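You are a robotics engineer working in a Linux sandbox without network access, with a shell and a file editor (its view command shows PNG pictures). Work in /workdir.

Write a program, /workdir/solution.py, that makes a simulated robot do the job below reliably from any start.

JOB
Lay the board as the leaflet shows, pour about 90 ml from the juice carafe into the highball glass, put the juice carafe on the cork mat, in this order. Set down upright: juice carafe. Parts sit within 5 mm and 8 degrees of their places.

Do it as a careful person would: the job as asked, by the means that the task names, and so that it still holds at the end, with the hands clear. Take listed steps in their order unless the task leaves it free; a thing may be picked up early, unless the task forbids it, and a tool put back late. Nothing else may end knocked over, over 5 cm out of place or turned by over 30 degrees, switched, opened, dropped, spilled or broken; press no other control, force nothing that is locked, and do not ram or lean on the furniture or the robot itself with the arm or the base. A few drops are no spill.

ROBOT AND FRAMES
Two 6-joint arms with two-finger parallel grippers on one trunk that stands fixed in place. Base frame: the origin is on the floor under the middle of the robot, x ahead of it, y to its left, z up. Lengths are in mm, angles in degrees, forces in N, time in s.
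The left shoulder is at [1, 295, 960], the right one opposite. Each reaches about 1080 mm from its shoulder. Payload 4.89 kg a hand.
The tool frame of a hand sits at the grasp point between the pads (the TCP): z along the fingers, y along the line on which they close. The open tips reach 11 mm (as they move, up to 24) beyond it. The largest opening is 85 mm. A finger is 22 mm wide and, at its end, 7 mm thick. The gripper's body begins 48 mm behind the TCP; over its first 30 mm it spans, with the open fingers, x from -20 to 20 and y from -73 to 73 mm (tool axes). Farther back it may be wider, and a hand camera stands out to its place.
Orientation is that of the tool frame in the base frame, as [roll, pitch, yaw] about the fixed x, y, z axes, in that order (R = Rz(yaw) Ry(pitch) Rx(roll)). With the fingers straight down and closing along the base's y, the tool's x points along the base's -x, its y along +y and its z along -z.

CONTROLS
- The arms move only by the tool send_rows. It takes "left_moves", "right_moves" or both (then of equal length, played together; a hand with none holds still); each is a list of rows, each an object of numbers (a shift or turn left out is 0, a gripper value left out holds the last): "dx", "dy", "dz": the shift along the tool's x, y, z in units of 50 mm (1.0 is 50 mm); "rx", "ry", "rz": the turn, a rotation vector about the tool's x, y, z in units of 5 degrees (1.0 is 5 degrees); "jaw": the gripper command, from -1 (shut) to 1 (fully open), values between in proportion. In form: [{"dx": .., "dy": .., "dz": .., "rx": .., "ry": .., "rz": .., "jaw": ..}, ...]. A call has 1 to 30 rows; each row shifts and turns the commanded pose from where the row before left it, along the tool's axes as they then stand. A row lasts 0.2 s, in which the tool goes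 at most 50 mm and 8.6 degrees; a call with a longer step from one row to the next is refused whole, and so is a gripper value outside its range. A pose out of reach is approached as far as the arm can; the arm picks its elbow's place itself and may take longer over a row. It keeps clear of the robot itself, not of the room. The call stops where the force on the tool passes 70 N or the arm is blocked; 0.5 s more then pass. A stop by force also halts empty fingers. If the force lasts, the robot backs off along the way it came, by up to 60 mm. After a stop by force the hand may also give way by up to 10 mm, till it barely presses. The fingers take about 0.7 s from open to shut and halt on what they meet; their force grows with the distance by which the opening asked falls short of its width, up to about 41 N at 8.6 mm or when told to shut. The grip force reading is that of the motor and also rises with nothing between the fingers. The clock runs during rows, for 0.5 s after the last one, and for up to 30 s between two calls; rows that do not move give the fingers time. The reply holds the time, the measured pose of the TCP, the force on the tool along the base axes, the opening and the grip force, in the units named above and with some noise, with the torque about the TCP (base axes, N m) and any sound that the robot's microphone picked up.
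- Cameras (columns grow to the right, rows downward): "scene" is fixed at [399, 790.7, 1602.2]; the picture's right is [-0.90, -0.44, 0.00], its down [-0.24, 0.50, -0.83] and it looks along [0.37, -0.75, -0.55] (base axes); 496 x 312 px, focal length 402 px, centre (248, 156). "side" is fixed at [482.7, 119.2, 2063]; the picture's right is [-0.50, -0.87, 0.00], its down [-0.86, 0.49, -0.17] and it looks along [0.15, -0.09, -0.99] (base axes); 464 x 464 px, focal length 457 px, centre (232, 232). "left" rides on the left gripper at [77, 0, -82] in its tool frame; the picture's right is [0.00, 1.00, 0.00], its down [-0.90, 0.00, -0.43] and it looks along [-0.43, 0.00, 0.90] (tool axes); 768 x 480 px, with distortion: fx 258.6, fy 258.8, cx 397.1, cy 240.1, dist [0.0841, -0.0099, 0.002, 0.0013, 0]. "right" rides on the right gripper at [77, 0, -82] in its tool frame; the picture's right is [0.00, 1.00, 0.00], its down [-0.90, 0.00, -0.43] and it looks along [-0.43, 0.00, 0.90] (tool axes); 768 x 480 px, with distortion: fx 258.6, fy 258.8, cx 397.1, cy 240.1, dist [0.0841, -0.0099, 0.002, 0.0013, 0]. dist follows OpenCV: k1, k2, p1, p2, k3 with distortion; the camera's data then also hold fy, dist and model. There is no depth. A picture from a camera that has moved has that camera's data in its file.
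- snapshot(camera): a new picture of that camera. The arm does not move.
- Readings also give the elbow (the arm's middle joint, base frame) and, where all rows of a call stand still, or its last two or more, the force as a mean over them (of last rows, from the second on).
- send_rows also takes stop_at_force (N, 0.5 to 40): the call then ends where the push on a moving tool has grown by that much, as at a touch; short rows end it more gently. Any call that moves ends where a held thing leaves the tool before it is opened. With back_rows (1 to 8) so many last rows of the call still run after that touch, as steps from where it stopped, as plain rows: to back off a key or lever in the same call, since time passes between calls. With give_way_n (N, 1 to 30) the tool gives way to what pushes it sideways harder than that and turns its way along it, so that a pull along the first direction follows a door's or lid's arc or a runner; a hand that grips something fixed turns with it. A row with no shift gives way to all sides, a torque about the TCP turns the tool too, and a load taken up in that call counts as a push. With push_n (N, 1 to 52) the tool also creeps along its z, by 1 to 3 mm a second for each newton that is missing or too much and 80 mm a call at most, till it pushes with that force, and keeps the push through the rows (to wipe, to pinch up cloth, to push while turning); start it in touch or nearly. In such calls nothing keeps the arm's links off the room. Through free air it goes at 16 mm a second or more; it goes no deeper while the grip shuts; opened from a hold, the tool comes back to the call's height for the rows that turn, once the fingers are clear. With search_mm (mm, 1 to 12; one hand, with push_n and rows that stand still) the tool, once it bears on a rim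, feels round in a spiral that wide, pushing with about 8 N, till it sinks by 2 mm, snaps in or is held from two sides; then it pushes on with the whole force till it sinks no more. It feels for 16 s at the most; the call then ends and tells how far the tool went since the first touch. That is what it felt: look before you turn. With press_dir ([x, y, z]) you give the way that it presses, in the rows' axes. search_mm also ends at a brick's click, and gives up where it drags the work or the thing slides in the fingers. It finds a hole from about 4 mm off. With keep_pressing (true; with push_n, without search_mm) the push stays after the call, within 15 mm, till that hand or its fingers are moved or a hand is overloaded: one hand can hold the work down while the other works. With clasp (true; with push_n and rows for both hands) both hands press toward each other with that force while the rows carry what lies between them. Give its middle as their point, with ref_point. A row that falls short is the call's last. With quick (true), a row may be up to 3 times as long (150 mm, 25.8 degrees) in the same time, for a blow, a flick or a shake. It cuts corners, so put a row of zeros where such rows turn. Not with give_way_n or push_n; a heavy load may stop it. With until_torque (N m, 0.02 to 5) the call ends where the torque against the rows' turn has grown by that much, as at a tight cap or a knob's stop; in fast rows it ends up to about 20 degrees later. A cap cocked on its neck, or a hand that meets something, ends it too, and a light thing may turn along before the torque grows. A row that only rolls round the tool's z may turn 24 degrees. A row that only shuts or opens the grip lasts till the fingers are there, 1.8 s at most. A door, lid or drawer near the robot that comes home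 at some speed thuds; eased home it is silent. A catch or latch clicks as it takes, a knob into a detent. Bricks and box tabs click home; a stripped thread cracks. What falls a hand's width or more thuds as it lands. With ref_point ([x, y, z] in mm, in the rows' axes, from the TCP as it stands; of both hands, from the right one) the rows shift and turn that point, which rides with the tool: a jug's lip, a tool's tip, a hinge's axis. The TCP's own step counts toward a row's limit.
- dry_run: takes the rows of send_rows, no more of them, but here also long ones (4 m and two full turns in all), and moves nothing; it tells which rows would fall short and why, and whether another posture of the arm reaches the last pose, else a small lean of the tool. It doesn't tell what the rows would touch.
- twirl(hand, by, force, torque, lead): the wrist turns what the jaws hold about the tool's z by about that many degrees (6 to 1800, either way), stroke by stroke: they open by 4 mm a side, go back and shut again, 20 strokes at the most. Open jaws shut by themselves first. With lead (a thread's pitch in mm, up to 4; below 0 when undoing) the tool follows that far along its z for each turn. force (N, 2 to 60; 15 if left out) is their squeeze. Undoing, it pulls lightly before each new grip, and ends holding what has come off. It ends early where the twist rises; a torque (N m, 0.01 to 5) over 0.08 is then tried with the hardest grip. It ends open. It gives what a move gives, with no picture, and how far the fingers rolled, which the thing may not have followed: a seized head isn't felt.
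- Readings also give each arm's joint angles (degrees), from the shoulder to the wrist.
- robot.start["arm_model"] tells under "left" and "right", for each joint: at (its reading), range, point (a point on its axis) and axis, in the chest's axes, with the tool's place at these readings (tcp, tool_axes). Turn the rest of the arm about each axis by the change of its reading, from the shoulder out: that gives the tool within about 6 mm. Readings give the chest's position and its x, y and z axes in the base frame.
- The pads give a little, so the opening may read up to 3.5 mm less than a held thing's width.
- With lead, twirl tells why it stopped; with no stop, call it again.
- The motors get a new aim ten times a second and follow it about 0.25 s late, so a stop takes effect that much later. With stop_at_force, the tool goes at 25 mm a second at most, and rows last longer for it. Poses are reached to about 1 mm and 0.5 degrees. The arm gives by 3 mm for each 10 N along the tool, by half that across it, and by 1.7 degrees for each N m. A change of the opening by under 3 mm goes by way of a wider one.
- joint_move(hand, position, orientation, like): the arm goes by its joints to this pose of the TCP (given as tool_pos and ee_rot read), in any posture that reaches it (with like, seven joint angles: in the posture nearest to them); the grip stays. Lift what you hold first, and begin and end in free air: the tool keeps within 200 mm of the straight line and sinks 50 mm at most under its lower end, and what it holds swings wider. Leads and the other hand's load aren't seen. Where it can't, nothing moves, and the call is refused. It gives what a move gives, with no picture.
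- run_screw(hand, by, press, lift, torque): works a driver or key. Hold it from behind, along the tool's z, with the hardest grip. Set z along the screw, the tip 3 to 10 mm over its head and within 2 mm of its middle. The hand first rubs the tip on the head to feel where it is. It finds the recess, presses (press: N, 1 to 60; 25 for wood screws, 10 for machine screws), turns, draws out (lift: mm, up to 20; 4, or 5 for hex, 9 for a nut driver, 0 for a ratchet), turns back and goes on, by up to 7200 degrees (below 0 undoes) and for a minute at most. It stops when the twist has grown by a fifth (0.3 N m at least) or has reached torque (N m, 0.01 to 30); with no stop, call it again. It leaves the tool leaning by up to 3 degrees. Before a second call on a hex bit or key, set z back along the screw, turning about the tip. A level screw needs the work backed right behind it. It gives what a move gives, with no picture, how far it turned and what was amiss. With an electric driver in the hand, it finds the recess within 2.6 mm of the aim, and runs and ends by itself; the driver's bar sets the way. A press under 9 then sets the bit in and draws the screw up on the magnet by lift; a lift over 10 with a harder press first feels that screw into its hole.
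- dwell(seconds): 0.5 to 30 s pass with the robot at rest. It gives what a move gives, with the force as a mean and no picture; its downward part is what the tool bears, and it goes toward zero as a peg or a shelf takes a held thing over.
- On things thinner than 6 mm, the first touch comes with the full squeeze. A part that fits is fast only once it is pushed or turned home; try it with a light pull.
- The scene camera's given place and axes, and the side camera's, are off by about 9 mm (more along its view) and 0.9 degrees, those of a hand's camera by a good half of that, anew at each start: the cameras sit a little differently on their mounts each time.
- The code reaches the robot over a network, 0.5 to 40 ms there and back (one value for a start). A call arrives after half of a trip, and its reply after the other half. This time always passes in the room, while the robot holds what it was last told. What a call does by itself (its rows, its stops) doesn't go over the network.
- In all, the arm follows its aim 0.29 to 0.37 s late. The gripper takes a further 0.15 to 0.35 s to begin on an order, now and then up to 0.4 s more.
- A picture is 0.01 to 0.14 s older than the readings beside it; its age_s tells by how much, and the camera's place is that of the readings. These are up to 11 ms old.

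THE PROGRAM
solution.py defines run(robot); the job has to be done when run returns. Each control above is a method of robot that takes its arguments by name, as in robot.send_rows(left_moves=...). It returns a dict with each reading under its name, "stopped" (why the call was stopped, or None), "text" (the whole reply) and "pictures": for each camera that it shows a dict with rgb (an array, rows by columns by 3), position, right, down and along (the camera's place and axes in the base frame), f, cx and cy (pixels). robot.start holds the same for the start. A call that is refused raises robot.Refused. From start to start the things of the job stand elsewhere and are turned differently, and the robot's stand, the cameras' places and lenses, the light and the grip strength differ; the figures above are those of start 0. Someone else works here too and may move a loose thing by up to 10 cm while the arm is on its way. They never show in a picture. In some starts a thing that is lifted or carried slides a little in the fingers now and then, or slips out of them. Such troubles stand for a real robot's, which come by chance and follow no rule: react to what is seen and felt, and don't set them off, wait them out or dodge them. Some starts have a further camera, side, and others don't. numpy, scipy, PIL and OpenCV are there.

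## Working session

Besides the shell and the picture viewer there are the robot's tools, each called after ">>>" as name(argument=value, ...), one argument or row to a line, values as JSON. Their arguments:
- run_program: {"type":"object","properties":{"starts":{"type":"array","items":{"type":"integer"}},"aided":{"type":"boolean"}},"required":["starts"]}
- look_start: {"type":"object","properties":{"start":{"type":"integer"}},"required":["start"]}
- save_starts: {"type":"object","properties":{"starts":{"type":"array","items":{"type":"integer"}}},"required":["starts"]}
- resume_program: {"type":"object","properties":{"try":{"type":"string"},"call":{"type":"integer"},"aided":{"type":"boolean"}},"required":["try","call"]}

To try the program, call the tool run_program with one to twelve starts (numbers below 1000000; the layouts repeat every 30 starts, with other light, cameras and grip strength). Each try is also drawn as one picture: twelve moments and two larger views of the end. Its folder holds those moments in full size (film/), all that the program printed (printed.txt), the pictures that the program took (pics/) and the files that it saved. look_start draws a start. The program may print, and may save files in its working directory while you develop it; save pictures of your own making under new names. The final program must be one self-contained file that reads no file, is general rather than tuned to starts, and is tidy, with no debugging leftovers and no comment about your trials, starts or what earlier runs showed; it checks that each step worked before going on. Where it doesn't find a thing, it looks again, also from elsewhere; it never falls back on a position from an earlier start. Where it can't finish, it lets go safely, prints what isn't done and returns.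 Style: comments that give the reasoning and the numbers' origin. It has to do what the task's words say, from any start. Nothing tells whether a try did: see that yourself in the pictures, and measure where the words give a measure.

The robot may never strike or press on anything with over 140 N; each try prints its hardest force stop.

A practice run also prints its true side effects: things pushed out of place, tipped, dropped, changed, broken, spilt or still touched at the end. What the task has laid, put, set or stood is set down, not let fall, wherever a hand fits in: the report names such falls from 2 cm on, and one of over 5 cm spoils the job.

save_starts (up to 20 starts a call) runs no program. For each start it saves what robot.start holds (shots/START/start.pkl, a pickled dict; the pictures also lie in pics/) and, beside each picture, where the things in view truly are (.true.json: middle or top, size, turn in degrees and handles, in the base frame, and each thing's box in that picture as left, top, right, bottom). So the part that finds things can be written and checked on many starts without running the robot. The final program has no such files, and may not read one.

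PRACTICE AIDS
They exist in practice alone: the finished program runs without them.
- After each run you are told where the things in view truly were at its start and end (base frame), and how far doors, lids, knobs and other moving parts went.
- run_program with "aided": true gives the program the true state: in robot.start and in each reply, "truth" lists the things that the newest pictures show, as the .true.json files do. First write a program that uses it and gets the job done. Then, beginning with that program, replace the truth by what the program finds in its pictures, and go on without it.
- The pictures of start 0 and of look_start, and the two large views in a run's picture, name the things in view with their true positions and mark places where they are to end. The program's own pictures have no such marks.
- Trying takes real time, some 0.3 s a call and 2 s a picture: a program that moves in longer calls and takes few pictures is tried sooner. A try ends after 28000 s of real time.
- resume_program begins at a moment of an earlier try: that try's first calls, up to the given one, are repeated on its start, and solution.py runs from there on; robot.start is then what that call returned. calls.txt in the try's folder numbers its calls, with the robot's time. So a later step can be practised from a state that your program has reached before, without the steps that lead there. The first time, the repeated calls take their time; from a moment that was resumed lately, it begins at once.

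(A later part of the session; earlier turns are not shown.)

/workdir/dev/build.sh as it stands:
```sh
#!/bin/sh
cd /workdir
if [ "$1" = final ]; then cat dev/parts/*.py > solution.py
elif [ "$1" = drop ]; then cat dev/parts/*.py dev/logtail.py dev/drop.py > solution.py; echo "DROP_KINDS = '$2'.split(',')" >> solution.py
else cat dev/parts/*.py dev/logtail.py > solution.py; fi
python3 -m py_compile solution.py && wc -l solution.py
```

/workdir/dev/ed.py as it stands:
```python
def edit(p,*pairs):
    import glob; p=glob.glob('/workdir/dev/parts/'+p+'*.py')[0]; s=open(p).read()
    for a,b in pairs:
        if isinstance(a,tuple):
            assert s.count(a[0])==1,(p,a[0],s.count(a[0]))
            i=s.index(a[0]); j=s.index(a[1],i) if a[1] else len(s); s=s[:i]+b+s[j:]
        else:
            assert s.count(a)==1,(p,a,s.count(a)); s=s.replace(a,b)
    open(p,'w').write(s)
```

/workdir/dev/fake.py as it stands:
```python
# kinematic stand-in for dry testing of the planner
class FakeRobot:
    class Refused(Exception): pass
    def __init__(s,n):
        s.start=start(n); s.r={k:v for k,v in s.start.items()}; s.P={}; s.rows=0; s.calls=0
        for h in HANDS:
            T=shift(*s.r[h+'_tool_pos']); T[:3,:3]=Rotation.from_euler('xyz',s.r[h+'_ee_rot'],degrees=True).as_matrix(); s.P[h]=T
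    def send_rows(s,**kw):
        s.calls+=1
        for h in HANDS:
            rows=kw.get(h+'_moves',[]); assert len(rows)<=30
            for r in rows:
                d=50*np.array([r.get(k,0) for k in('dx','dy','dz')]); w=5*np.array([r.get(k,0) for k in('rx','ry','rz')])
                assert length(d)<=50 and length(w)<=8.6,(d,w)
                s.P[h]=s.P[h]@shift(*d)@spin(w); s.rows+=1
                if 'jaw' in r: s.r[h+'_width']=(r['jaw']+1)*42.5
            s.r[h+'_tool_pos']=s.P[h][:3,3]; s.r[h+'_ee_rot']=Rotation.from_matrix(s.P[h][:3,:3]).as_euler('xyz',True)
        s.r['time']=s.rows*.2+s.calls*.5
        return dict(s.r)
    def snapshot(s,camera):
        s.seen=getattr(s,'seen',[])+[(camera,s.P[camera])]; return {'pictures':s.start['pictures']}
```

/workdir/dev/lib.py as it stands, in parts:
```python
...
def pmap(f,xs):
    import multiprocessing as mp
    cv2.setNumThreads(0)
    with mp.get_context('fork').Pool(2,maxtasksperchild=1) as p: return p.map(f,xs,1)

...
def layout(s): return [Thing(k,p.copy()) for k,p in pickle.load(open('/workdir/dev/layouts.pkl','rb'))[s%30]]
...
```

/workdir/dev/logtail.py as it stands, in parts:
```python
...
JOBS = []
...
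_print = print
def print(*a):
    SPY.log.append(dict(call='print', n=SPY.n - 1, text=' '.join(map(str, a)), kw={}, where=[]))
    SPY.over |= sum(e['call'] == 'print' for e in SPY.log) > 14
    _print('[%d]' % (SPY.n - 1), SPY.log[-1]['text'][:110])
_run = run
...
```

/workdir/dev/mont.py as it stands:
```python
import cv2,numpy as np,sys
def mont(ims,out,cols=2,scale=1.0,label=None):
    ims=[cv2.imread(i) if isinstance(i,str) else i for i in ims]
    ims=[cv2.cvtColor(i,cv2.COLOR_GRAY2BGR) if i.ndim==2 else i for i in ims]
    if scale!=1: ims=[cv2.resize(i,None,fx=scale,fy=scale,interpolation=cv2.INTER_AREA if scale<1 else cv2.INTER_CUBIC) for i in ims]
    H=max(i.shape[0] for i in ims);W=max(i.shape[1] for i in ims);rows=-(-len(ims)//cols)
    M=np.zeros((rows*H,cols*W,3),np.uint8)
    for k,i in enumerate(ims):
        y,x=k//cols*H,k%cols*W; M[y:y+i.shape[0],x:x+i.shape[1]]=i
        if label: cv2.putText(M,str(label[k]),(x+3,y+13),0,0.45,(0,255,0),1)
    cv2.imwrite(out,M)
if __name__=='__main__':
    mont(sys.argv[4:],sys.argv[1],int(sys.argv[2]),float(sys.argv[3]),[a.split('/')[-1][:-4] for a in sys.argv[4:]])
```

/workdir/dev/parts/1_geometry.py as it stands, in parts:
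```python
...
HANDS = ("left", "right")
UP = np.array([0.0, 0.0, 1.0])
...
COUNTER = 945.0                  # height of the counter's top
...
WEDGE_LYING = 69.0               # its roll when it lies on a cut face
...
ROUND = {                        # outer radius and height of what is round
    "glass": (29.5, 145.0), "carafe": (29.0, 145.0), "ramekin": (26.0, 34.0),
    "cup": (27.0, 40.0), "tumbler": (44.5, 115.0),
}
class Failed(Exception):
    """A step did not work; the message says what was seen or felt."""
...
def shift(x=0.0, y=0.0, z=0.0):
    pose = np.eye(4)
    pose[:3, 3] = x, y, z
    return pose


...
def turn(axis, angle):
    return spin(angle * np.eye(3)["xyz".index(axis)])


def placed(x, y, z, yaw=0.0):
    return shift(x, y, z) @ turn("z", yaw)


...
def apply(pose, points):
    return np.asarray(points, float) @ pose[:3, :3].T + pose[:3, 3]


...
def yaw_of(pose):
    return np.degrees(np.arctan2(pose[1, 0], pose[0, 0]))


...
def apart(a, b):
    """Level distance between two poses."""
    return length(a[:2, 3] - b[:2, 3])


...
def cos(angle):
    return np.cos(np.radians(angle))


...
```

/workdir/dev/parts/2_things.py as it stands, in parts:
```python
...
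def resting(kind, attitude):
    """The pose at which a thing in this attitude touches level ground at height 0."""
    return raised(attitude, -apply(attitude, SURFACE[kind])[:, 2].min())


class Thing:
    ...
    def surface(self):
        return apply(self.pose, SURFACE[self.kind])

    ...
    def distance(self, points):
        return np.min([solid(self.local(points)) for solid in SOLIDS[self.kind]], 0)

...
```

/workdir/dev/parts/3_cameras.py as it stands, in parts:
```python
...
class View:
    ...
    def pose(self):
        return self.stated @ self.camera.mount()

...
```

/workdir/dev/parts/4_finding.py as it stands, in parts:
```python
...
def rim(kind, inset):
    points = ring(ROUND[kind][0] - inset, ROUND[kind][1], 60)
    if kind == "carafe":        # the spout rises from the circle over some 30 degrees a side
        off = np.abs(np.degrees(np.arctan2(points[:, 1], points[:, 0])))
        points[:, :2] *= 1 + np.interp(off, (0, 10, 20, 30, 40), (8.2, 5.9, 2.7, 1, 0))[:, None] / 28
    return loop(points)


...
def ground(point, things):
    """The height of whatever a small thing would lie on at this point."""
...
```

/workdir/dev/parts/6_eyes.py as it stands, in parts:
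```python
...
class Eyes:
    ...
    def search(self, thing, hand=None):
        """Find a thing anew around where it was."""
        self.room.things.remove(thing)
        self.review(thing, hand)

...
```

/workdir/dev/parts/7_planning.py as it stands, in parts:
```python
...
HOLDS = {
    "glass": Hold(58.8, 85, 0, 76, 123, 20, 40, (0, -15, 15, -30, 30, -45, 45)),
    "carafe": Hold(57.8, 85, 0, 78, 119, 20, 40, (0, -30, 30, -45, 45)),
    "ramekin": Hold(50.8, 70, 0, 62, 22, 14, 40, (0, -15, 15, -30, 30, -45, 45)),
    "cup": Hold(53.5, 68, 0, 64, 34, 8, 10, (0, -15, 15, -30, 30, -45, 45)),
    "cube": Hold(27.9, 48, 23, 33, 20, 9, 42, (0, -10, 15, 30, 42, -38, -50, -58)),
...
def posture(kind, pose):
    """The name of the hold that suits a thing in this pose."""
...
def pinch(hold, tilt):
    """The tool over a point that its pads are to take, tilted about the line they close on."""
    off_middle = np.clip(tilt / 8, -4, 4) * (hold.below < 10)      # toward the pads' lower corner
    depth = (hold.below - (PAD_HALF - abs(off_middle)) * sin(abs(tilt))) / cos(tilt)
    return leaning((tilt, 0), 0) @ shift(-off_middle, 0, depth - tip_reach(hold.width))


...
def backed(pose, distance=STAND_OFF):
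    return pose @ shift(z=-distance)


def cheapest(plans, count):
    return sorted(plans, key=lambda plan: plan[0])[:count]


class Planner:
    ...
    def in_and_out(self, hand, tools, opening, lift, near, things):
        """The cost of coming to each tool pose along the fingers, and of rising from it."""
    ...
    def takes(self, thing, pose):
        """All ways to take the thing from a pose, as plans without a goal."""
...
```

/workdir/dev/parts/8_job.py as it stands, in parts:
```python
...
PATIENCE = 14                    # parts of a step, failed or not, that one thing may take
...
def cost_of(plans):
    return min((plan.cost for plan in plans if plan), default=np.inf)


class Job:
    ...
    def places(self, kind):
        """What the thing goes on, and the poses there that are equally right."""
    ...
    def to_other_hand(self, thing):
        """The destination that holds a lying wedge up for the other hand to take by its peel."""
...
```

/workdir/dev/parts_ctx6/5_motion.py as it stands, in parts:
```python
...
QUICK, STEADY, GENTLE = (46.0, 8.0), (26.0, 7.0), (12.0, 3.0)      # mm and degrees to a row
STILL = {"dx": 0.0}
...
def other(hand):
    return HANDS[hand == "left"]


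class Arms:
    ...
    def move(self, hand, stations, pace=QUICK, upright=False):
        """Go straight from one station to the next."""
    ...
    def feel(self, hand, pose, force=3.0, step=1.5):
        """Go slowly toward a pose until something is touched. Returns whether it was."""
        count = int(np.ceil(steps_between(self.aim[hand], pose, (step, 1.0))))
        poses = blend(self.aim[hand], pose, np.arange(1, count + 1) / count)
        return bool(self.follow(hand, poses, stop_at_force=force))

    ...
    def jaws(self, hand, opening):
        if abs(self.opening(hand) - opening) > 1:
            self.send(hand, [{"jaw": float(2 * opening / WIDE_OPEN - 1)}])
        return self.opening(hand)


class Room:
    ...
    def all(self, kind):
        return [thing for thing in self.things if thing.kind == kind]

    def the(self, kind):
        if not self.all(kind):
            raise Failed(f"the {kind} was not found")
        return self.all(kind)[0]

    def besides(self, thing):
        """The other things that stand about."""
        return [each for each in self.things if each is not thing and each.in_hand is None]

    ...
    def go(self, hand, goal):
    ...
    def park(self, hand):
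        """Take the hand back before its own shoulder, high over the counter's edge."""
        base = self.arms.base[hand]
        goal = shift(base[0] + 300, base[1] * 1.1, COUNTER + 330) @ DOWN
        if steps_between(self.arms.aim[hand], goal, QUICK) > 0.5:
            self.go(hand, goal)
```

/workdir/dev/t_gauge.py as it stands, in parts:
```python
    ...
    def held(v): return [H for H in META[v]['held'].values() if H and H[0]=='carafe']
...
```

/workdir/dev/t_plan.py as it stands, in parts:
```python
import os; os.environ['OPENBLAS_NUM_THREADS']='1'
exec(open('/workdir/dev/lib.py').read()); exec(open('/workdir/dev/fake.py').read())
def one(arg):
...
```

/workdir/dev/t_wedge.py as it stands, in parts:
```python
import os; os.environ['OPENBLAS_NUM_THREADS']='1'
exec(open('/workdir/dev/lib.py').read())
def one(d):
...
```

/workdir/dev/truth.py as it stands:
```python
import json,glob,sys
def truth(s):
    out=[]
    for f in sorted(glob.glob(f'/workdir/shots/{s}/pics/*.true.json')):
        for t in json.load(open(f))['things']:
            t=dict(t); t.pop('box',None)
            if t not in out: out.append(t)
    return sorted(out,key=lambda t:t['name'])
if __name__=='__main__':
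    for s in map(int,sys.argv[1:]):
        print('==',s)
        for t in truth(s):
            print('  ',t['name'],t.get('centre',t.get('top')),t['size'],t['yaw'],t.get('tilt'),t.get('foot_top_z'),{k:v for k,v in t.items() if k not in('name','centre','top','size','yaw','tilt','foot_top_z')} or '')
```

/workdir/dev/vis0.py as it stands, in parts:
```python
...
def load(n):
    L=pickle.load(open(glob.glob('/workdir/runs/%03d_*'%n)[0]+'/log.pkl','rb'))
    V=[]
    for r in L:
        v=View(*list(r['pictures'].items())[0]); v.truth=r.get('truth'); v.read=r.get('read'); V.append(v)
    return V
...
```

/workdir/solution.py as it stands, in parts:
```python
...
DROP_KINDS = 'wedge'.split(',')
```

```bash
cd /workdir && cp -r dev/parts dev/parts_upgrip && cat > /tmp/e.py <<'E'
import sys; sys.path.insert(0,'/workdir/dev')
from ed import edit
edit('6',('"wedge": 0.36, "straw": 0.36','"wedge": 0.34, "straw": 0.36'))
edit('7',(('''# how far under that they may reach''','''HOLDS = {'''),'''# how far under that they may reach; lift: what takes it clear of the board, the pan or a rim.
Hold = namedtuple("Hold", "width before squeeze after height below lift tilts")
'''),
(('''    "lying wedge": Hold(''','''    "straw": Hold('''),'''    "lying wedge": Hold(55.0, 66, 52.8, 65, 2.0, 1.5, 55, (0, -12, 12)),
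'''),
('''    """The name of the hold that suits a thing in this pose."""''','''    """The name of the hold that suits a thing in this pose; there is none for an upturned wedge."""'''),
('''    elif name == "upturned wedge":  # by its tips too
        frames = [(turn("x", 180) @ turn("z", 90), 0)]
''',''),
('''        name = posture(thing.kind, pose)
''','''        name = posture(thing.kind, pose)
        if name not in HOLDS:
            return []
'''),
('''        under = [each for each in others
                 if each.kind in ("board", "mat") and ground(pose[:3, 3], [each]) > COUNTER]
''','''        under = supports(there, others)
'''),
('''class Planner:''','''def supports(thing, others):
    return [each for each in others
            if each.kind in ("board", "mat") and ground(thing.surface().mean(0), [each]) > COUNTER]


class Planner:'''),
('''    def out_of_the_way(self''','''    def nudges(self, thing):
        """Ways to push a small thing 40 mm into the open with shut fingers: (cost, hand, from, to).

        An upturned wedge is pushed across its edge, so that it falls on its side."""
        points, others = thing.surface(), self.room.besides(thing)
        under, upturned = supports(thing, others), posture(thing.kind, thing.pose) == "upturned wedge"
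        tips = Hold(0, 0, 0, 0, max(points[:, 2].max() - 15, points[:, 2].min() + 2.5), 0, 0, (0, -18, 18, -35, 35))
        pinches = [turn("z", yaw) @ pinch(tips, tilt) for yaw in range(0, 360, 90) for tilt in tips.tilts]
        options = []
        for heading in (60, 90, 120, -60, -90, -120) if upturned else range(0, 360, 30):
            frame = placed(*points.mean(0)[:2], tips.height, yaw_of(thing.pose) + heading)
            way, behind = frame[:3, 0], apply(np.linalg.inv(frame), points)[:, 0].min() - 19
            gaps = [min(each.distance(points + far * way).min() for each in others if each not in under)
                    for far in (15, 30, 45)]
            starts = frame @ shift(behind) @ np.array(pinches)
            ends = shift(*50 * way) @ starts
            for hand in HANDS if min(gaps) > 2 else ():
                costs = (self.in_and_out(hand, starts, 0, 0, [thing, *under], [thing, *others])
                         + self.in_and_out(hand, ends, 0, 0, under, others) + 40 / gaps[-1])
                options += [option for option in zip(costs, [hand] * len(costs), starts, ends) if option[0] < np.inf]
        return options

    def out_of_the_way(self'''))
edit('8',(('''        name = posture(thing.kind, thing.pose) if thing.in_hand''','''            return self.to_other_hand(thing)'''),'''        if thing.in_hand is None and posture(thing.kind, thing.pose) == "lying wedge":
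'''),
('''            for attitude in (turn("x", -hold.roll), hanging):''','''            proper = turn("x", -WEDGE_LYING * (hold is HOLDS["lying wedge"]))
            for attitude in (proper, hanging):'''),
('''(load.kind != kind or self.taken[hand].hold is HOLDS["upturned wedge"])''','''load.kind != kind'''),
('''        if self.make_way(thing, HOLDS, taking) or self.make_way(thing, HOLDS, whole_way):
''','''        if self.make_way(thing, HOLDS, taking) or self.make_way(thing, HOLDS, whole_way):
'''),
('''        if plan is None:
            self.eyes.search(thing)
            raise Failed(f"no grip takes the {kind} to its place")
''','''        if plan is None:
            if kind not in ROUND:
                self.nudge(thing)
            self.eyes.search(thing)
            raise Failed(f"no grip took the {kind} from where it lay")
'''),
('''    def make_way(self''','''    def nudge(self, thing):
        for _, hand, start, end in cheapest(self.planner.nudges(thing), 1):
            self.room.park(other(hand))
            self.arms.jaws(hand, 0)
            self.room.go(hand, backed(start))
            if not self.arms.feel(hand, start, 5.0, 3.0):
                self.arms.feel(hand, end, 4.0, 3.0)
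            self.arms.move(hand, [backed(self.arms.aim[hand])], GENTLE)

    def make_way(self'''))
E
python3 /tmp/e.py; cat > dev/t_fall.py <<'E'
import os; os.environ['OPENBLAS_NUM_THREADS']='1'
exec(open('/workdir/dev/lib.py').read()); exec(open('/workdir/dev/fake.py').read())
# random landing places: can the thing be taken or nudged?
kind=sys.argv[1]
def one(s):
    job=Job(FakeRobot(s%30)); room=job.room; room.things=layout(s); rng=np.random.default_rng(s)
    order=['glass','cube','wedge','ramekin','straw']
    for k in order[:order.index(kind)]:
        if k=='cube': room.things=[t for t in room.things if t.kind!=k]
        else: room.the(k).pose=job.places(k)[1][0]
    t=room.the(kind); a,b=t.pose[:3,3].copy(),job.places(kind)[1][0][:3,3]; out=''
    for _ in range(6):
        while True:
            p=a+rng.random()*(b-a)+rng.normal(0,25,3); z=ground(p,room.things)
            A=turn('x',-rng.choice([69,69,169.5]))@shift(z=-17) if kind=='wedge' else shift()
            t.pose=placed(*p[:2],z,rng.uniform(0,360))@resting(kind,A); S=t.surface()+2*UP
            if all(o.distance(S).min()>1 and (o.kind not in ROUND or apart(o.pose,t.pose)>ROUND[o.kind][0]) for o in room.besides(t)): break
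        c=cost_of(job.planner.takes(t,t.pose))
        out+='.' if c<np.inf else ('n' if job.planner.nudges(t) else 'X(%s %s %d)'%(posture(kind,t.pose)[:2],*min((((o.kind,o.distance(t.surface()).min()) for o in room.besides(t) if o not in supports(t,[o]))),key=lambda x:x[1])))
    return out
print(' '.join(pmap(one,range(int(sys.argv[2])))))
E
for k in wedge cube straw; do python3 dev/t_fall.py $k 20; done
```

```text
n.X(up glass 3)nn. n.nX(up glass 21).X(up cup 2) .nX(ly pan 6)n.. ..nnnX(up glass 16) .n.X(up board 5).. nX(up glass 15)n..X(up board 4) nnn... n..nX(ly glass 2)n nn.X(up cup 25)n. nn...n ..n..n ..nnn. .nn..n nnX(up glass 3)n.n nX(up glass 10)..X(up cup 13)n nn.nnn .nnn.. ..n... nnn... nX(up board 6)X(up board 5).nX(ly board 3)
...... ...X(cu glass 5).. ...... ...X(cu cup 4)X(cu rest 2). ..X(cu glass 7)... ...... ...... ...... .....X(cu glass 2) ...X(cu glass 2).. ...... ..X(cu glass 9)... ...... .X(cu glass 2).... X(cu board 4).X(cu wedge 2)... ...... ...... ....X(cu glass 4). ...... ......
.n.... .....X(ly glass 6) ...... X(ly rest 1)..... ...X(ly rest 1).. ...nX(ly glass 2). ...... n..... ...... ...... ...... .n.X(ly glass 11)X(ly glass 5). n..... ...... .X(ly ramekin 3).... ...... ...... n...n. X(ly glass 1)..... ......
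```

```bash
cd /workdir && cat > /tmp/e.py <<'E'
import sys; sys.path.insert(0,'/workdir/dev')
from ed import edit
edit('7',(('''    def nudges(self, thing):''','''    def out_of_the_way(self'''),'''    def nudges(self, thing):
        """Ways to push a small thing 40 mm into the open with shut fingers: (cost, hand, from, to).

        An upturned wedge is best pushed across its edge, so that it falls on its side."""
        points, others, options = thing.surface(), self.room.besides(thing), []
        under, upturned = supports(thing, others), posture(thing.kind, thing.pose) == "upturned wedge"
        height = max(points[:, 2].max() - 16, points[:, 2].min() + 2.5)
        tips = np.array([turn("z", yaw) @ pinch(SHUT, tilt) for yaw in range(0, 360, 45) for tilt in SHUT.tilts])
        for heading in range(0, 360, 30):
            frame = placed(*points.mean(0)[:2], height, yaw_of(thing.pose) + heading)
            way, behind = frame[:3, 0], apply(np.linalg.inv(frame), points)[:, 0].min() - 20
            gaps = [min(each.distance(points + far * way).min() for each in others if each not in under)
                    for far in (15, 30, 45)]
            starts, ends = frame @ shift(behind) @ tips, frame @ shift(behind + 50) @ tips
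            for hand in HANDS if min(gaps) > 2 else ():
                costs = (self.in_and_out(hand, starts, 0, 0, [thing, *under], [thing, *others])
                         + self.in_and_out(hand, ends, 0, 0, under, others)
                         + 40 / gaps[-1] + 4 * upturned * cos(heading) ** 2)
                options += [(cost, hand, *tools) for cost, *tools in zip(costs, starts, ends) if cost < np.inf]
        return options

'''),('''STAND_OFF = 70.0 ''','''SHUT = Hold(0, 0, 0, 0, 0, 0, 0, (0, -18, 18, -35, 35, -50, 50))       # for pushing with the fingertips
STAND_OFF = 70.0 '''))
E
python3 /tmp/e.py; for k in wedge cube; do python3 dev/t_fall.py $k 20; done
cat > dev/drop.py <<'E'

# ======== development only: open the fingers in mid-carry, to practise the recovery
DROPPED = Counter(); PATIENCE = 22
def DROP(s, name, kw):
    if name != 'send_rows' or not JOBS: return
    rng = np.random.default_rng(s.n + int(s.start['pictures']['scene']['rgb'].sum()))
    W = [f.name for f in _tb.extract_stack()]; want = Counter(DROP_KINDS)
    for h in HANDS:
        t = JOBS[0].held[h]; rows = kw.get(h + '_moves', [])
        if t and 'stop-' + t.kind in want and 'fetch_forward' not in W and 'make_way' not in W: s.over = True; raise KeyboardInterrupt
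        if t and DROPPED[t.kind] < want[t.kind] and 'carry_over' in W and len(rows) > 5 and rng.random() < .75:
            k = int(rng.uniform(0, 1) * len(rows)); DROPPED[t.kind] += 1; w = s.last[h + '_width']
            rows = [dict(r) for r in rows[:k + 3]]; rows[k]['jaw'] = min(2 * (w + 8) / 85 - 1, 1.0)
            s._r.send_rows(**{h + '_moves': (rows + [STILL] * 3)[:30]})
            r = s._r.send_rows(**{h + '_moves': [{'jaw': max(2 * (w - 7) / 85 - 1, -1.0)}]})
            _print('[%d] DROP' % s.n, t.kind)
            return dict(r, stopped='drop')
E
sed -i "s/    _print('\[%d\]' % (SPY.n - 1), SPY.log\[-1\]\['text'\]\[:110\])/    if not SPY.log[-1]['text'].endswith(': drop.'): _print('[%d]' % (SPY.n - 1), SPY.log[-1]['text'].replace('Once more: the ', '').replace(' where it had been', '')[:100])/" dev/logtail.py; sed -i 's/> 14$/> 18/; s/> 1400/> 1500/' dev/logtail.py; dev/build.sh drop cube,cube,wedge,wedge,stop-ramekin
```

```text
n.nnn. n.nn.X(up cup 2) .nX(ly pan 6)n.. ..nnnn .n.n.. nnn..n nnn... n..nX(ly glass 2)n nn.nn. nn...n ..n..n ..nnn. .nn..n nnnn.n nn..nn nn.nnn .nnn.. ..n... nnn... nX(up board 6)n.nX(ly board 3)
...... ...n.. ...... ...X(cu cup 4)X(cu rest 2). ..n... ...... ...... ...... .....X(cu glass 2) ...X(cu glass 2).. ...... ..n... ...... .n.... X(cu board 4).X(cu wedge 2)... ...... ...... ....X(cu glass 4). ...... ......
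2230 solution.py
```

>>> run_program(
  starts=[300,302,305,307,309,310,312,314],
  aided=true,
)

```text
start 300: the program ran to its end; ended at 837 s after 369 calls; force stops 0; side effects: none; picture: runs/023_start300/film.png
truly, at the start (base frame, mm): serving board middle [723.0, -27.0, 956.0], turned 149.0 degrees; highball glass middle [522.0, -51.0, 1017.0], turned 94.0 degrees; large ice cube middle [687.0, 155.0, 959.0], turned -164.0 degrees; large ice cube middle [1006.0, 347.0, 959.0], turned 108.0 degrees; large ice cube middle [643.0, 320.0, 959.0], turned 91.0 degrees; large ice cube middle [761.0, 176.0, 959.0], turned 111.0 degrees; notched orange wedge middle [848.0, 139.0, 983.0], turned -93.0 degrees; almond ramekin middle [540.0, -216.0, 962.0], turned -157.0 degrees; copper straw middle [908.0, -49.0, 965.0], turned -89.0 degrees; juice carafe middle [840.0, -203.0, 1018.0], turned 65.0 degrees; cork mat top [720.0, -260.0, 950.0], turned -90.0 degrees; rocks glass middle [510.0, 110.0, 1002.0], turned -79.0 degrees
truly, at the end (base frame, mm): serving board middle [723.0, -27.0, 956.0], turned 149.0 degrees; highball glass middle [758.0, -67.0, 1032.0], turned 69.0 degrees; large ice cube middle [715.0, -90.0, 981.0], turned 164.0 degrees; large ice cube middle [758.0, -65.0, 1042.0], turned 89.0 degrees; large ice cube middle [764.0, -63.0, 986.0], turned 43.0 degrees; large ice cube middle [752.0, -70.0, 1014.0], turned 72.0 degrees; notched orange wedge middle [806.0, -88.0, 973.0], turned -55.0 degrees; almond ramekin middle [540.0, -216.0, 962.0], turned -157.0 degrees; copper straw middle [908.0, -49.0, 965.0], turned -89.0 degrees; juice carafe middle [840.0, -203.0, 1018.0], turned 65.0 degrees; cork mat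 top [720.0, -260.0, 950.0], turned -90.0 degrees; cork mat middle [720.0, -260.0, 948.0], turned -90.0 degrees; straw rest middle [908.0, -49.0, 955.0], turned -89.0 degrees; rocks glass middle [510.0, 110.0, 1002.0], turned -79.0 degrees; garnish cup middle [849.0, 164.0, 965.0], turned -93.0 degrees; drink leaflet middle [1038.0, 90.0, 1078.0], turned -90.0 degrees
[67] DROP cube
[90] DROP cube
[157] cube did not show.
[187] DROP wedge
[214] Once more: no grip took the wedge from where it lay.
[230] Once more: no grip took the wedge from where it lay.
[246] Once more: no grip took the wedge from where it lay.
[256] Once more: no grip took the wedge from where it lay.
[266] Once more: no grip took the wedge from where it lay.
[276] Once more: no grip took the wedge from where it lay.
[286] Once more: no grip took the wedge from where it lay.
[296] Once more: no grip took the wedge from where it lay.
[306] Once more: no grip took the wedge from where it lay.
[316] Once more: no grip took the wedge from where it lay.
[326] Once more: no grip took the wedge from where it lay.
[336] Once more: no grip took the wedge from where it lay.
[346] Once more: no grip took the wedge from where it lay.
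[356] Once more: no grip took the wedge from where it lay.
[366] Once more: no grip took the wedge from where it lay.
real 1231 cpu 317 sim 837 calls 367

start 302: the program ran to its end; ended at 713 s after 322 calls; force stops 0; side effects: none; picture: runs/023_start302/film.png
truly, at the start (base frame, mm): serving board middle [663.0, -40.0, 956.0], turned 91.0 degrees; highball glass middle [532.0, -517.0, 1017.0], turned 52.0 degrees; large ice cube middle [767.0, 64.0, 959.0], turned 153.0 degrees; large ice cube middle [970.0, 142.0, 959.0], turned -63.0 degrees; large ice cube middle [955.0, 259.0, 959.0], turned -68.0 degrees; large ice cube middle [761.0, 208.0, 963.0], turned 114.0 degrees; notched orange wedge middle [841.0, 92.0, 951.0], turned 1.0 degrees; almond ramekin middle [808.0, -46.0, 962.0], turned -128.0 degrees; copper straw middle [803.0, -211.0, 965.0], turned -53.0 degrees; juice carafe middle [634.0, -296.0, 1018.0], turned -176.0 degrees; cork mat top [720.0, -410.0, 950.0], turned -90.0 degrees; rocks glass middle [510.0, -40.0, 1002.0], turned -79.0 degrees
truly, at the end (base frame, mm): serving board middle [664.0, -40.0, 956.0], turned 91.0 degrees; highball glass middle [648.0, -94.0, 1032.0], turned 127.0 degrees; large ice cube middle [650.0, -91.0, 989.0], turned -50.0 degrees; large ice cube middle [970.0, 142.0, 959.0], turned -63.0 degrees; large ice cube middle [955.0, 259.0, 959.0], turned -68.0 degrees; large ice cube middle [761.0, 208.0, 963.0], turned 114.0 degrees; notched orange wedge middle [841.0, 92.0, 951.0], turned 1.0 degrees; almond ramekin middle [808.0, -46.0, 962.0], turned -128.0 degrees; copper straw middle [803.0, -211.0, 965.0], turned -53.0 degrees; juice carafe middle [634.0, -296.0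, 1018.0], turned -176.0 degrees; cork mat top [720.0, -410.0, 950.0], turned -90.0 degrees
[66] glass did not show.
[78] DROP cube
[320] Giving up: the cube was not found.
[321] Not done: the ice cubes into the glass; the orange wedge onto the rim; the ramekin into its recess; 
real 1104 cpu 299 sim 713 calls 322

start 305: the program ran to its end; ended at 676 s after 306 calls; force stops 0; side effects: dr almonds is still touched; picture: runs/023_start305/film.png
truly, at the start (base frame, mm): serving board middle [770.0, -12.0, 956.0], turned -99.0 degrees; highball glass middle [630.0, -26.0, 1017.0], turned -112.0 degrees; large ice cube middle [756.0, 227.0, 959.0], turned 48.0 degrees; large ice cube middle [544.0, 213.0, 959.0], turned 130.0 degrees; large ice cube middle [634.0, 298.0, 959.0], turned -88.0 degrees; large ice cube middle [638.0, 214.0, 959.0], turned 49.0 degrees; notched orange wedge middle [858.0, 172.0, 983.0], turned -79.0 degrees; almond ramekin middle [509.0, -239.0, 962.0], turned -96.0 degrees; copper straw middle [917.0, 60.0, 965.0], turned -86.0 degrees; juice carafe middle [606.0, -128.0, 1018.0], turned -53.0 degrees; cork mat top [720.0, -260.0, 950.0], turned -90.0 degrees; rocks glass middle [510.0, 110.0, 1002.0], turned -79.0 degrees
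truly, at the end (base frame, mm): serving board middle [770.0, -12.0, 956.0], turned -99.0 degrees; highball glass middle [793.0, 37.0, 1032.0], turned -90.0 degrees; large ice cube middle [790.0, 37.0, 1070.0], turned 36.0 degrees; large ice cube middle [791.0, 33.0, 986.0], turned -159.0 degrees; large ice cube middle [793.0, 36.0, 1042.0], turned -129.0 degrees; large ice cube middle [799.0, 42.0, 1014.0], turned 37.0 degrees; notched orange wedge middle [798.0, 64.0, 1103.0], turned 82.0 degrees; almond ramekin middle [509.0, -239.0, 962.0], turned -96.0 degrees; copper straw middle [917.0, 60.0, 965.0], turned -86.0 degrees; juice carafe middle [560.0, 261.0, 1018.0], turned -57.0 degrees; cork mat top [720.0, -260.0, 950.0], turned -90.0 degrees; cork mat middle [720.0, -260.0, 948.0], turned -90.0 degrees; rocks glass middle [510.0, 110.0, 1002.0], turned -79.0 degrees
[68] DROP cube
[90] DROP cube
[192] DROP wedge
[228] DROP wedge
real 941 cpu 207 sim 676 calls 303

start 307: the program crashed; ended at 334 s after 157 calls; force stops 0; side effects: none; picture: runs/023_start307/film.png
truly, at the start (base frame, mm): serving board middle [772.0, -196.0, 956.0], turned -90.0 degrees; highball glass middle [508.0, -516.0, 1017.0], turned -80.0 degrees; large ice cube middle [626.0, 42.0, 959.0], turned -49.0 degrees; large ice cube middle [735.0, 72.0, 959.0], turned -158.0 degrees; large ice cube middle [841.0, 94.0, 959.0], turned -75.0 degrees; large ice cube middle [498.0, -219.0, 959.0], turned 157.0 degrees; notched orange wedge middle [818.0, 3.0, 983.0], turned -60.0 degrees; almond ramekin middle [873.0, -417.0, 962.0], turned 6.0 degrees; copper straw middle [882.0, -117.0, 965.0], turned -98.0 degrees; juice carafe middle [574.0, -306.0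, 1018.0], turned 151.0 degrees; cork mat top [720.0, -410.0, 950.0], turned -90.0 degrees; rocks glass middle [510.0, -40.0, 1002.0], turned -79.0 degrees
truly, at the end (base frame, mm): serving board middle [772.0, -196.0, 956.0], turned -90.0 degrees; highball glass middle [788.0, -147.0, 1032.0], turned -155.0 degrees; large ice cube middle [792.0, -140.0, 1014.0], turned -31.0 degrees; large ice cube middle [760.0, 18.0, 959.0], turned 103.0 degrees; large ice cube middle [790.0, -150.0, 1042.0], turned 22.0 degrees; large ice cube middle [789.0, -142.0, 986.0], turned -167.0 degrees; notched orange wedge middle [818.0, 3.0, 983.0], turned -60.0 degrees; almond ramekin middle [873.0, -417.0, 962.0], turned 6.0 degrees; copper straw middle [600.0, 220.0, 949.0], turned -90.0 degrees; juice carafe middle [574.0, -306.0, 1018.0], turned 151.0 degrees; cork mat top [720.0, -410.0, 950.0], turned -90.0 degrees
[128] DROP cube
[151] DROP cube
[155] Not done: the ice cubes into the glass; the orange wedge onto the rim; the ramekin into its recess; 
real 611 cpu 125 sim 334 calls 156
Traceback (most recent call last):
  File "solution.py", line 2208, in run
    try: _run(spy); AFTER()
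         ~~~~^^^^^
  File "solution.py", line 2165, in run
    job.work()
    ~~~~~~~~^^
  File "solution.py", line 2130, in work
    self.catch_up()
    ~~~~~~~~~~~~~^^
  File "solution.py", line 2115, in catch_up
    self.eyes.search(load, hand)
    ~~~~~~~~~~~~~~~~^^^^^^^^^^^^
  File "solution.py", line 1389, in search
    self.review(thing, hand)
    ~~~~~~~~~~~^^^^^^^^^^^^^
  File "solution.py", line 1384, in review
    self.take_stock(area, self.look_round(hand, area + (top - COUNTER) * UP, 3))
    ~~~~~~~~~~~~~~~^^^^^^^^^^^^^^^^^^^^^^^^^^^^^^^^^^^^^^^^^^^^^^^^^^^^^^^^^^^^^
  File "solution.py", line 1295, in take_stock
    for sighting in find(kind, area, views, self.room.besides(None)):
                    ~~~~^^^^^^^^^^^^^^^^^^^^^^^^^^^^^^^^^^^^^^^^^^^^
  File "solution.py", line 935, in find
    for guess in [g for z in heights for g in guesses(kind, area, COUNTER + z, views, others, count)]:
                                              ~~~~~~~^^^^^^^^^^^^^^^^^^^^^^^^^^^^^^^^^^^^^^^^^^^^^^^
  File "solution.py", line 874, in guesses
    score = score + cv2.filter2D(np.float32(part(plans[feature, points.flat[2]])), -1,
                    ~~~~~~~~~~~~^^^^^^^^^^^^^^^^^^^^^^^^^^^^^^^^^^^^^^^^^^^^^^^^^^^^^^
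cv2.error: OpenCV(4.12.0) :-1: error: (-5:Bad argument) in function 'filter2D'
> Overload resolution failed:
>  - src is not a numpy array, neither a scalar
>  - Expected Ptr<cv::UMat> for argument 'src'

start 309: the program ran to its end; ended at 959 s after 402 calls; force stops 0; side effects: none; picture: runs/023_start309/film.png
truly, at the start (base frame, mm): serving board middle [723.0, -136.0, 956.0], turned -77.0 degrees; highball glass middle [555.0, -328.0, 1017.0], turned 5.0 degrees; large ice cube middle [820.0, 303.0, 963.0], turned -89.0 degrees; large ice cube middle [656.0, 120.0, 959.0], turned 98.0 degrees; large ice cube middle [813.0, 252.0, 963.0], turned -96.0 degrees; large ice cube middle [643.0, 271.0, 959.0], turned 113.0 degrees; notched orange wedge middle [791.0, 64.0, 983.0], turned -118.0 degrees; almond ramekin middle [568.0, -215.0, 962.0], turned 115.0 degrees; copper straw middle [894.0, -55.0, 965.0], turned -72.0 degrees; juice carafe middle [884.0, -220.0, 1018.0], turned 105.0 degrees; cork mat top [720.0, -360.0, 950.0], turned -90.0 degrees; rocks glass middle [510.0, 10.0, 1002.0], turned -79.0 degrees
truly, at the end (base frame, mm): serving board middle [723.0, -136.0, 956.0], turned -77.0 degrees; highball glass middle [727.0, -84.0, 1032.0], turned 3.0 degrees; large ice cube middle [729.0, -82.0, 1042.0], turned -62.0 degrees; large ice cube middle [689.0, -170.0, 981.0], turned -31.0 degrees; large ice cube middle [721.0, -88.0, 1014.0], turned -61.0 degrees; large ice cube middle [732.0, -80.0, 986.0], turned 120.0 degrees; notched orange wedge middle [675.0, -84.0, 973.0], turned -65.0 degrees; almond ramekin middle [568.0, -215.0, 962.0], turned 115.0 degrees; copper straw middle [894.0, -55.0, 965.0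], turned -72.0 degrees; juice carafe middle [884.0, -220.0, 1018.0], turned 105.0 degrees; cork mat top [720.0, -360.0, 950.0], turned -90.0 degrees; cork mat middle [720.0, -360.0, 948.0], turned -90.0 degrees; rocks glass middle [510.0, 10.0, 1002.0], turned -79.0 degrees; straw rest middle [894.0, -55.0, 955.0], turned -72.0 degrees; garnish cup middle [802.0, 86.0, 965.0], turned -118.0 degrees
[67] DROP cube
[110] DROP cube
[173] DROP wedge
[202] Once more: no grip took the wedge from where it lay.
[217] Once more: no grip took the wedge from where it lay.
[230] Once more: no grip took the wedge from where it lay.
[243] Once more: no grip took the wedge from where it lay.
[256] Once more: no grip took the wedge from where it lay.
[269] Once more: no grip took the wedge from where it lay.
[282] Once more: no grip took the wedge from where it lay.
[295] Once more: no grip took the wedge from where it lay.
[308] Once more: no grip took the wedge from where it lay.
[321] Once more: no grip took the wedge from where it lay.
[334] Once more: no grip took the wedge from where it lay.
[347] Once more: no grip took the wedge from where it lay.
[360] Once more: no grip took the wedge from where it lay.
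[373] Once more: no grip took the wedge from where it lay.
[386] Once more: no grip took the wedge from where it lay.
[399] Once more: no grip took the wedge from where it lay.
real 1333 cpu 354 sim 958 calls 400

start 310: the program ran to its end; ended at 784 s after 350 calls; force stops 0; side effects: none; picture: runs/023_start310/film.png
truly, at the start (base frame, mm): serving board middle [734.0, -45.0, 956.0], turned -70.0 degrees; highball glass middle [539.0, -308.0, 1017.0], turned -30.0 degrees; large ice cube middle [763.0, 135.0, 959.0], turned 116.0 degrees; large ice cube middle [682.0, 152.0, 959.0], turned -122.0 degrees; large ice cube middle [667.0, 218.0, 959.0], turned -38.0 degrees; large ice cube middle [722.0, 405.0, 963.0], turned -165.0 degrees; notched orange wedge middle [846.0, 190.0, 983.0], turned -111.0 degrees; almond ramekin middle [536.0, -186.0, 962.0], turned -118.0 degrees; copper straw middle [882.0, -84.0, 965.0], turned -87.0 degrees; juice carafe middle [842.0, -276.0, 1018.0], turned 132.0 degrees; cork mat top [720.0, -260.0, 950.0], turned -90.0 degrees; rocks glass middle [510.0, 110.0, 1002.0], turned -79.0 degrees
truly, at the end (base frame, mm): serving board middle [734.0, -45.0, 956.0], turned -70.0 degrees; highball glass middle [733.0, 8.0, 1032.0], turned -40.0 degrees; large ice cube middle [763.0, 135.0, 959.0], turned 116.0 degrees; large ice cube middle [734.0, 6.0, 986.0], turned -130.0 degrees; large ice cube middle [729.0, 4.0, 1014.0], turned 1.0 degrees; large ice cube middle [722.0, 405.0, 963.0], turned -165.0 degrees; notched orange wedge middle [846.0, 190.0, 983.0], turned -111.0 degrees; almond ramekin middle [536.0, -186.0, 962.0], turned -118.0 degrees; copper straw middle [882.0,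 -84.0, 965.0], turned -87.0 degrees; juice carafe middle [842.0, -276.0, 1018.0], turned 132.0 degrees; cork mat top [720.0, -260.0, 950.0], turned -90.0 degrees
[88] DROP cube
[115] cube did not show.
[348] Giving up: the cube was not found.
[349] Not done: the ice cubes into the glass; the orange wedge onto the rim; the ramekin into its recess; 
real 1123 cpu 290 sim 784 calls 350

start 312: the program ran to its end; ended at 951 s after 402 calls; force stops 0; side effects: dr almonds is still touched; picture: runs/023_start312/film.png
truly, at the start (base frame, mm): serving board middle [704.0, -60.0, 956.0], turned 174.0 degrees; highball glass middle [561.0, -276.0, 1017.0], turned 143.0 degrees; large ice cube middle [596.0, 268.0, 959.0], turned 150.0 degrees; large ice cube middle [847.0, 238.0, 963.0], turned -101.0 degrees; large ice cube middle [938.0, 215.0, 959.0], turned 104.0 degrees; large ice cube middle [521.0, 103.0, 959.0], turned 92.0 degrees; notched orange wedge middle [818.0, 58.0, 983.0], turned -86.0 degrees; almond ramekin middle [487.0, -169.0, 962.0], turned 138.0 degrees; copper straw middle [879.0, -83.0, 965.0], turned -104.0 degrees; juice carafe middle [731.0, -222.0, 1018.0], turned -9.0 degrees; cork mat top [720.0, -360.0, 950.0], turned -90.0 degrees; rocks glass middle [510.0, 10.0, 1002.0], turned -79.0 degrees
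truly, at the end (base frame, mm): serving board middle [704.0, -60.0, 956.0], turned 174.0 degrees; highball glass middle [753.0, -82.0, 1032.0], turned 107.0 degrees; large ice cube middle [749.0, -82.0, 1014.0], turned 84.0 degrees; large ice cube middle [751.0, -81.0, 1070.0], turned -141.0 degrees; large ice cube middle [749.0, -80.0, 1042.0], turned 53.0 degrees; large ice cube middle [755.0, -81.0, 986.0], turned 144.0 degrees; notched orange wedge middle [780.0, -84.0, 1103.0], turned -6.0 degrees; almond ramekin middle [487.0, -171.0, 962.0], turned 137.0 degrees; copper straw middle [879.0, -83.0, 965.0], turned -104.0 degrees; juice carafe middle [731.0, -222.0, 1018.0], turned -9.0 degrees; cork mat top [720.0, -360.0, 950.0], turned -90.0 degrees; rocks glass middle [510.0, 10.0, 1002.0], turned -79.0 degrees; cork mat middle [720.0, -360.0, 948.0], turned -90.0 degrees; garnish cup middle [778.0, 83.0, 965.0], turned -86.0 degrees; straw rest middle [879.0, -83.0, 955.0], turned -104.0 degrees
[87] DROP cube
[109] DROP cube
[272] DROP wedge
[314] DROP wedge
[338] wedge did not show.
[354] Once more: no grip took the wedge from where it lay.
real 1260 cpu 352 sim 951 calls 399

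start 314: the program ran to its end; ended at 483 s after 232 calls; force stops 0; side effects: dr almonds is still touched; picture: runs/023_start314/film.png
truly, at the start (base frame, mm): serving board middle [765.0, -103.0, 956.0], turned -82.0 degrees; highball glass middle [489.0, -199.0, 1017.0], turned -129.0 degrees; large ice cube middle [826.0, 135.0, 959.0], turned -76.0 degrees; large ice cube middle [660.0, 190.0, 959.0], turned -82.0 degrees; large ice cube middle [620.0, 284.0, 959.0], turned -90.0 degrees; large ice cube middle [640.0, 96.0, 959.0], turned -38.0 degrees; notched orange wedge middle [758.0, 76.0, 983.0], turned -100.0 degrees; almond ramekin middle [592.0, -436.0, 962.0], turned 178.0 degrees; copper straw middle [880.0, -6.0, 965.0], turned -92.0 degrees; juice carafe middle [933.0, -376.0, 1018.0], turned -107.0 degrees; cork mat top [720.0, -360.0, 950.0], turned -90.0 degrees; rocks glass middle [510.0, 10.0, 1002.0], turned -79.0 degrees
truly, at the end (base frame, mm): serving board middle [765.0, -103.0, 956.0], turned -82.0 degrees; highball glass middle [774.0, -52.0, 1032.0], turned -120.0 degrees; large ice cube middle [770.0, -50.0, 1070.0], turned -112.0 degrees; large ice cube middle [777.0, -49.0, 1042.0], turned -41.0 degrees; large ice cube middle [778.0, -57.0, 1014.0], turned -158.0 degrees; large ice cube middle [773.0, -48.0, 986.0], turned -99.0 degrees; notched orange wedge middle [770.0, -24.0, 1103.0], turned -82.0 degrees; almond ramekin middle [591.0, -435.0, 962.0], turned 177.0 degrees; copper straw middle [880.0, -6.0, 965.0], turned -92.0 degrees; juice carafe middle [933.0, -376.0, 1018.0], turned -107.0 degrees; cork mat top [720.0, -360.0, 950.0], turned -90.0 degrees; cork mat middle [720.0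, -360.0, 948.0], turned -90.0 degrees
[69] DROP cube
[94] cube did not show.
[105] DROP cube
real 748 cpu 149 sim 483 calls 231
```

```bash
cd /workdir; ls; wc -l dev/parts/*; cat dev/build.sh; cat dev/drop.py; cat dev/ed.py
```

```text
__pycache__
dev
pics
runs
shots
solution.py
start0
v
   223 dev/parts/1_geometry.py
    92 dev/parts/2_things.py
   291 dev/parts/3_cameras.py
   358 dev/parts/4_finding.py
   237 dev/parts/5_motion.py
   217 dev/parts/6_eyes.py
   238 dev/parts/7_planning.py
   511 dev/parts/8_job.py
  2167 total
#!/bin/sh
cd /workdir
if [ "$1" = final ]; then cat dev/parts/*.py > solution.py
elif [ "$1" = drop ]; then cat dev/parts/*.py dev/logtail.py dev/drop.py > solution.py; echo "DROP_KINDS = '$2'.split(',')" >> solution.py
else cat dev/parts/*.py dev/logtail.py > solution.py; fi
python3 -m py_compile solution.py && wc -l solution.py

# ======== development only: open the fingers in mid-carry, to practise the recovery
DROPPED = Counter(); PATIENCE = 22
def DROP(s, name, kw):
    if name != 'send_rows' or not JOBS: return
    rng = np.random.default_rng(s.n + int(s.start['pictures']['scene']['rgb'].sum()))
    W = [f.name for f in _tb.extract_stack()]; want = Counter(DROP_KINDS)
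    for h in HANDS:
        t = JOBS[0].held[h]; rows = kw.get(h + '_moves', [])
        if t and 'stop-' + t.kind in want and 'fetch_forward' not in W and 'make_way' not in W: s.over = True; raise KeyboardInterrupt
        if t and DROPPED[t.kind] < want[t.kind] and 'carry_over' in W and len(rows) > 5 and rng.random() < .75:
            k = int(rng.uniform(0, 1) * len(rows)); DROPPED[t.kind] += 1; w = s.last[h + '_width']
            rows = [dict(r) for r in rows[:k + 3]]; rows[k]['jaw'] = min(2 * (w + 8) / 85 - 1, 1.0)
            s._r.send_rows(**{h + '_moves': (rows + [STILL] * 3)[:30]})
            r = s._r.send_rows(**{h + '_moves': [{'jaw': max(2 * (w - 7) / 85 - 1, -1.0)}]})
            _print('[%d] DROP' % s.n, t.kind)
            return dict(r, stopped='drop')
def edit(p,*pairs):
    import glob; p=glob.glob('/workdir/dev/parts/'+p+'*.py')[0]; s=open(p).read()
    for a,b in pairs:
        if isinstance(a,tuple):
            assert s.count(a[0])==1,(p,a[0],s.count(a[0]))
            i=s.index(a[0]); j=s.index(a[1],i) if a[1] else len(s); s=s[:i]+b+s[j:]
        else:
            assert s.count(a)==1,(p,a,s.count(a)); s=s.replace(a,b)
    open(p,'w').write(s)
```

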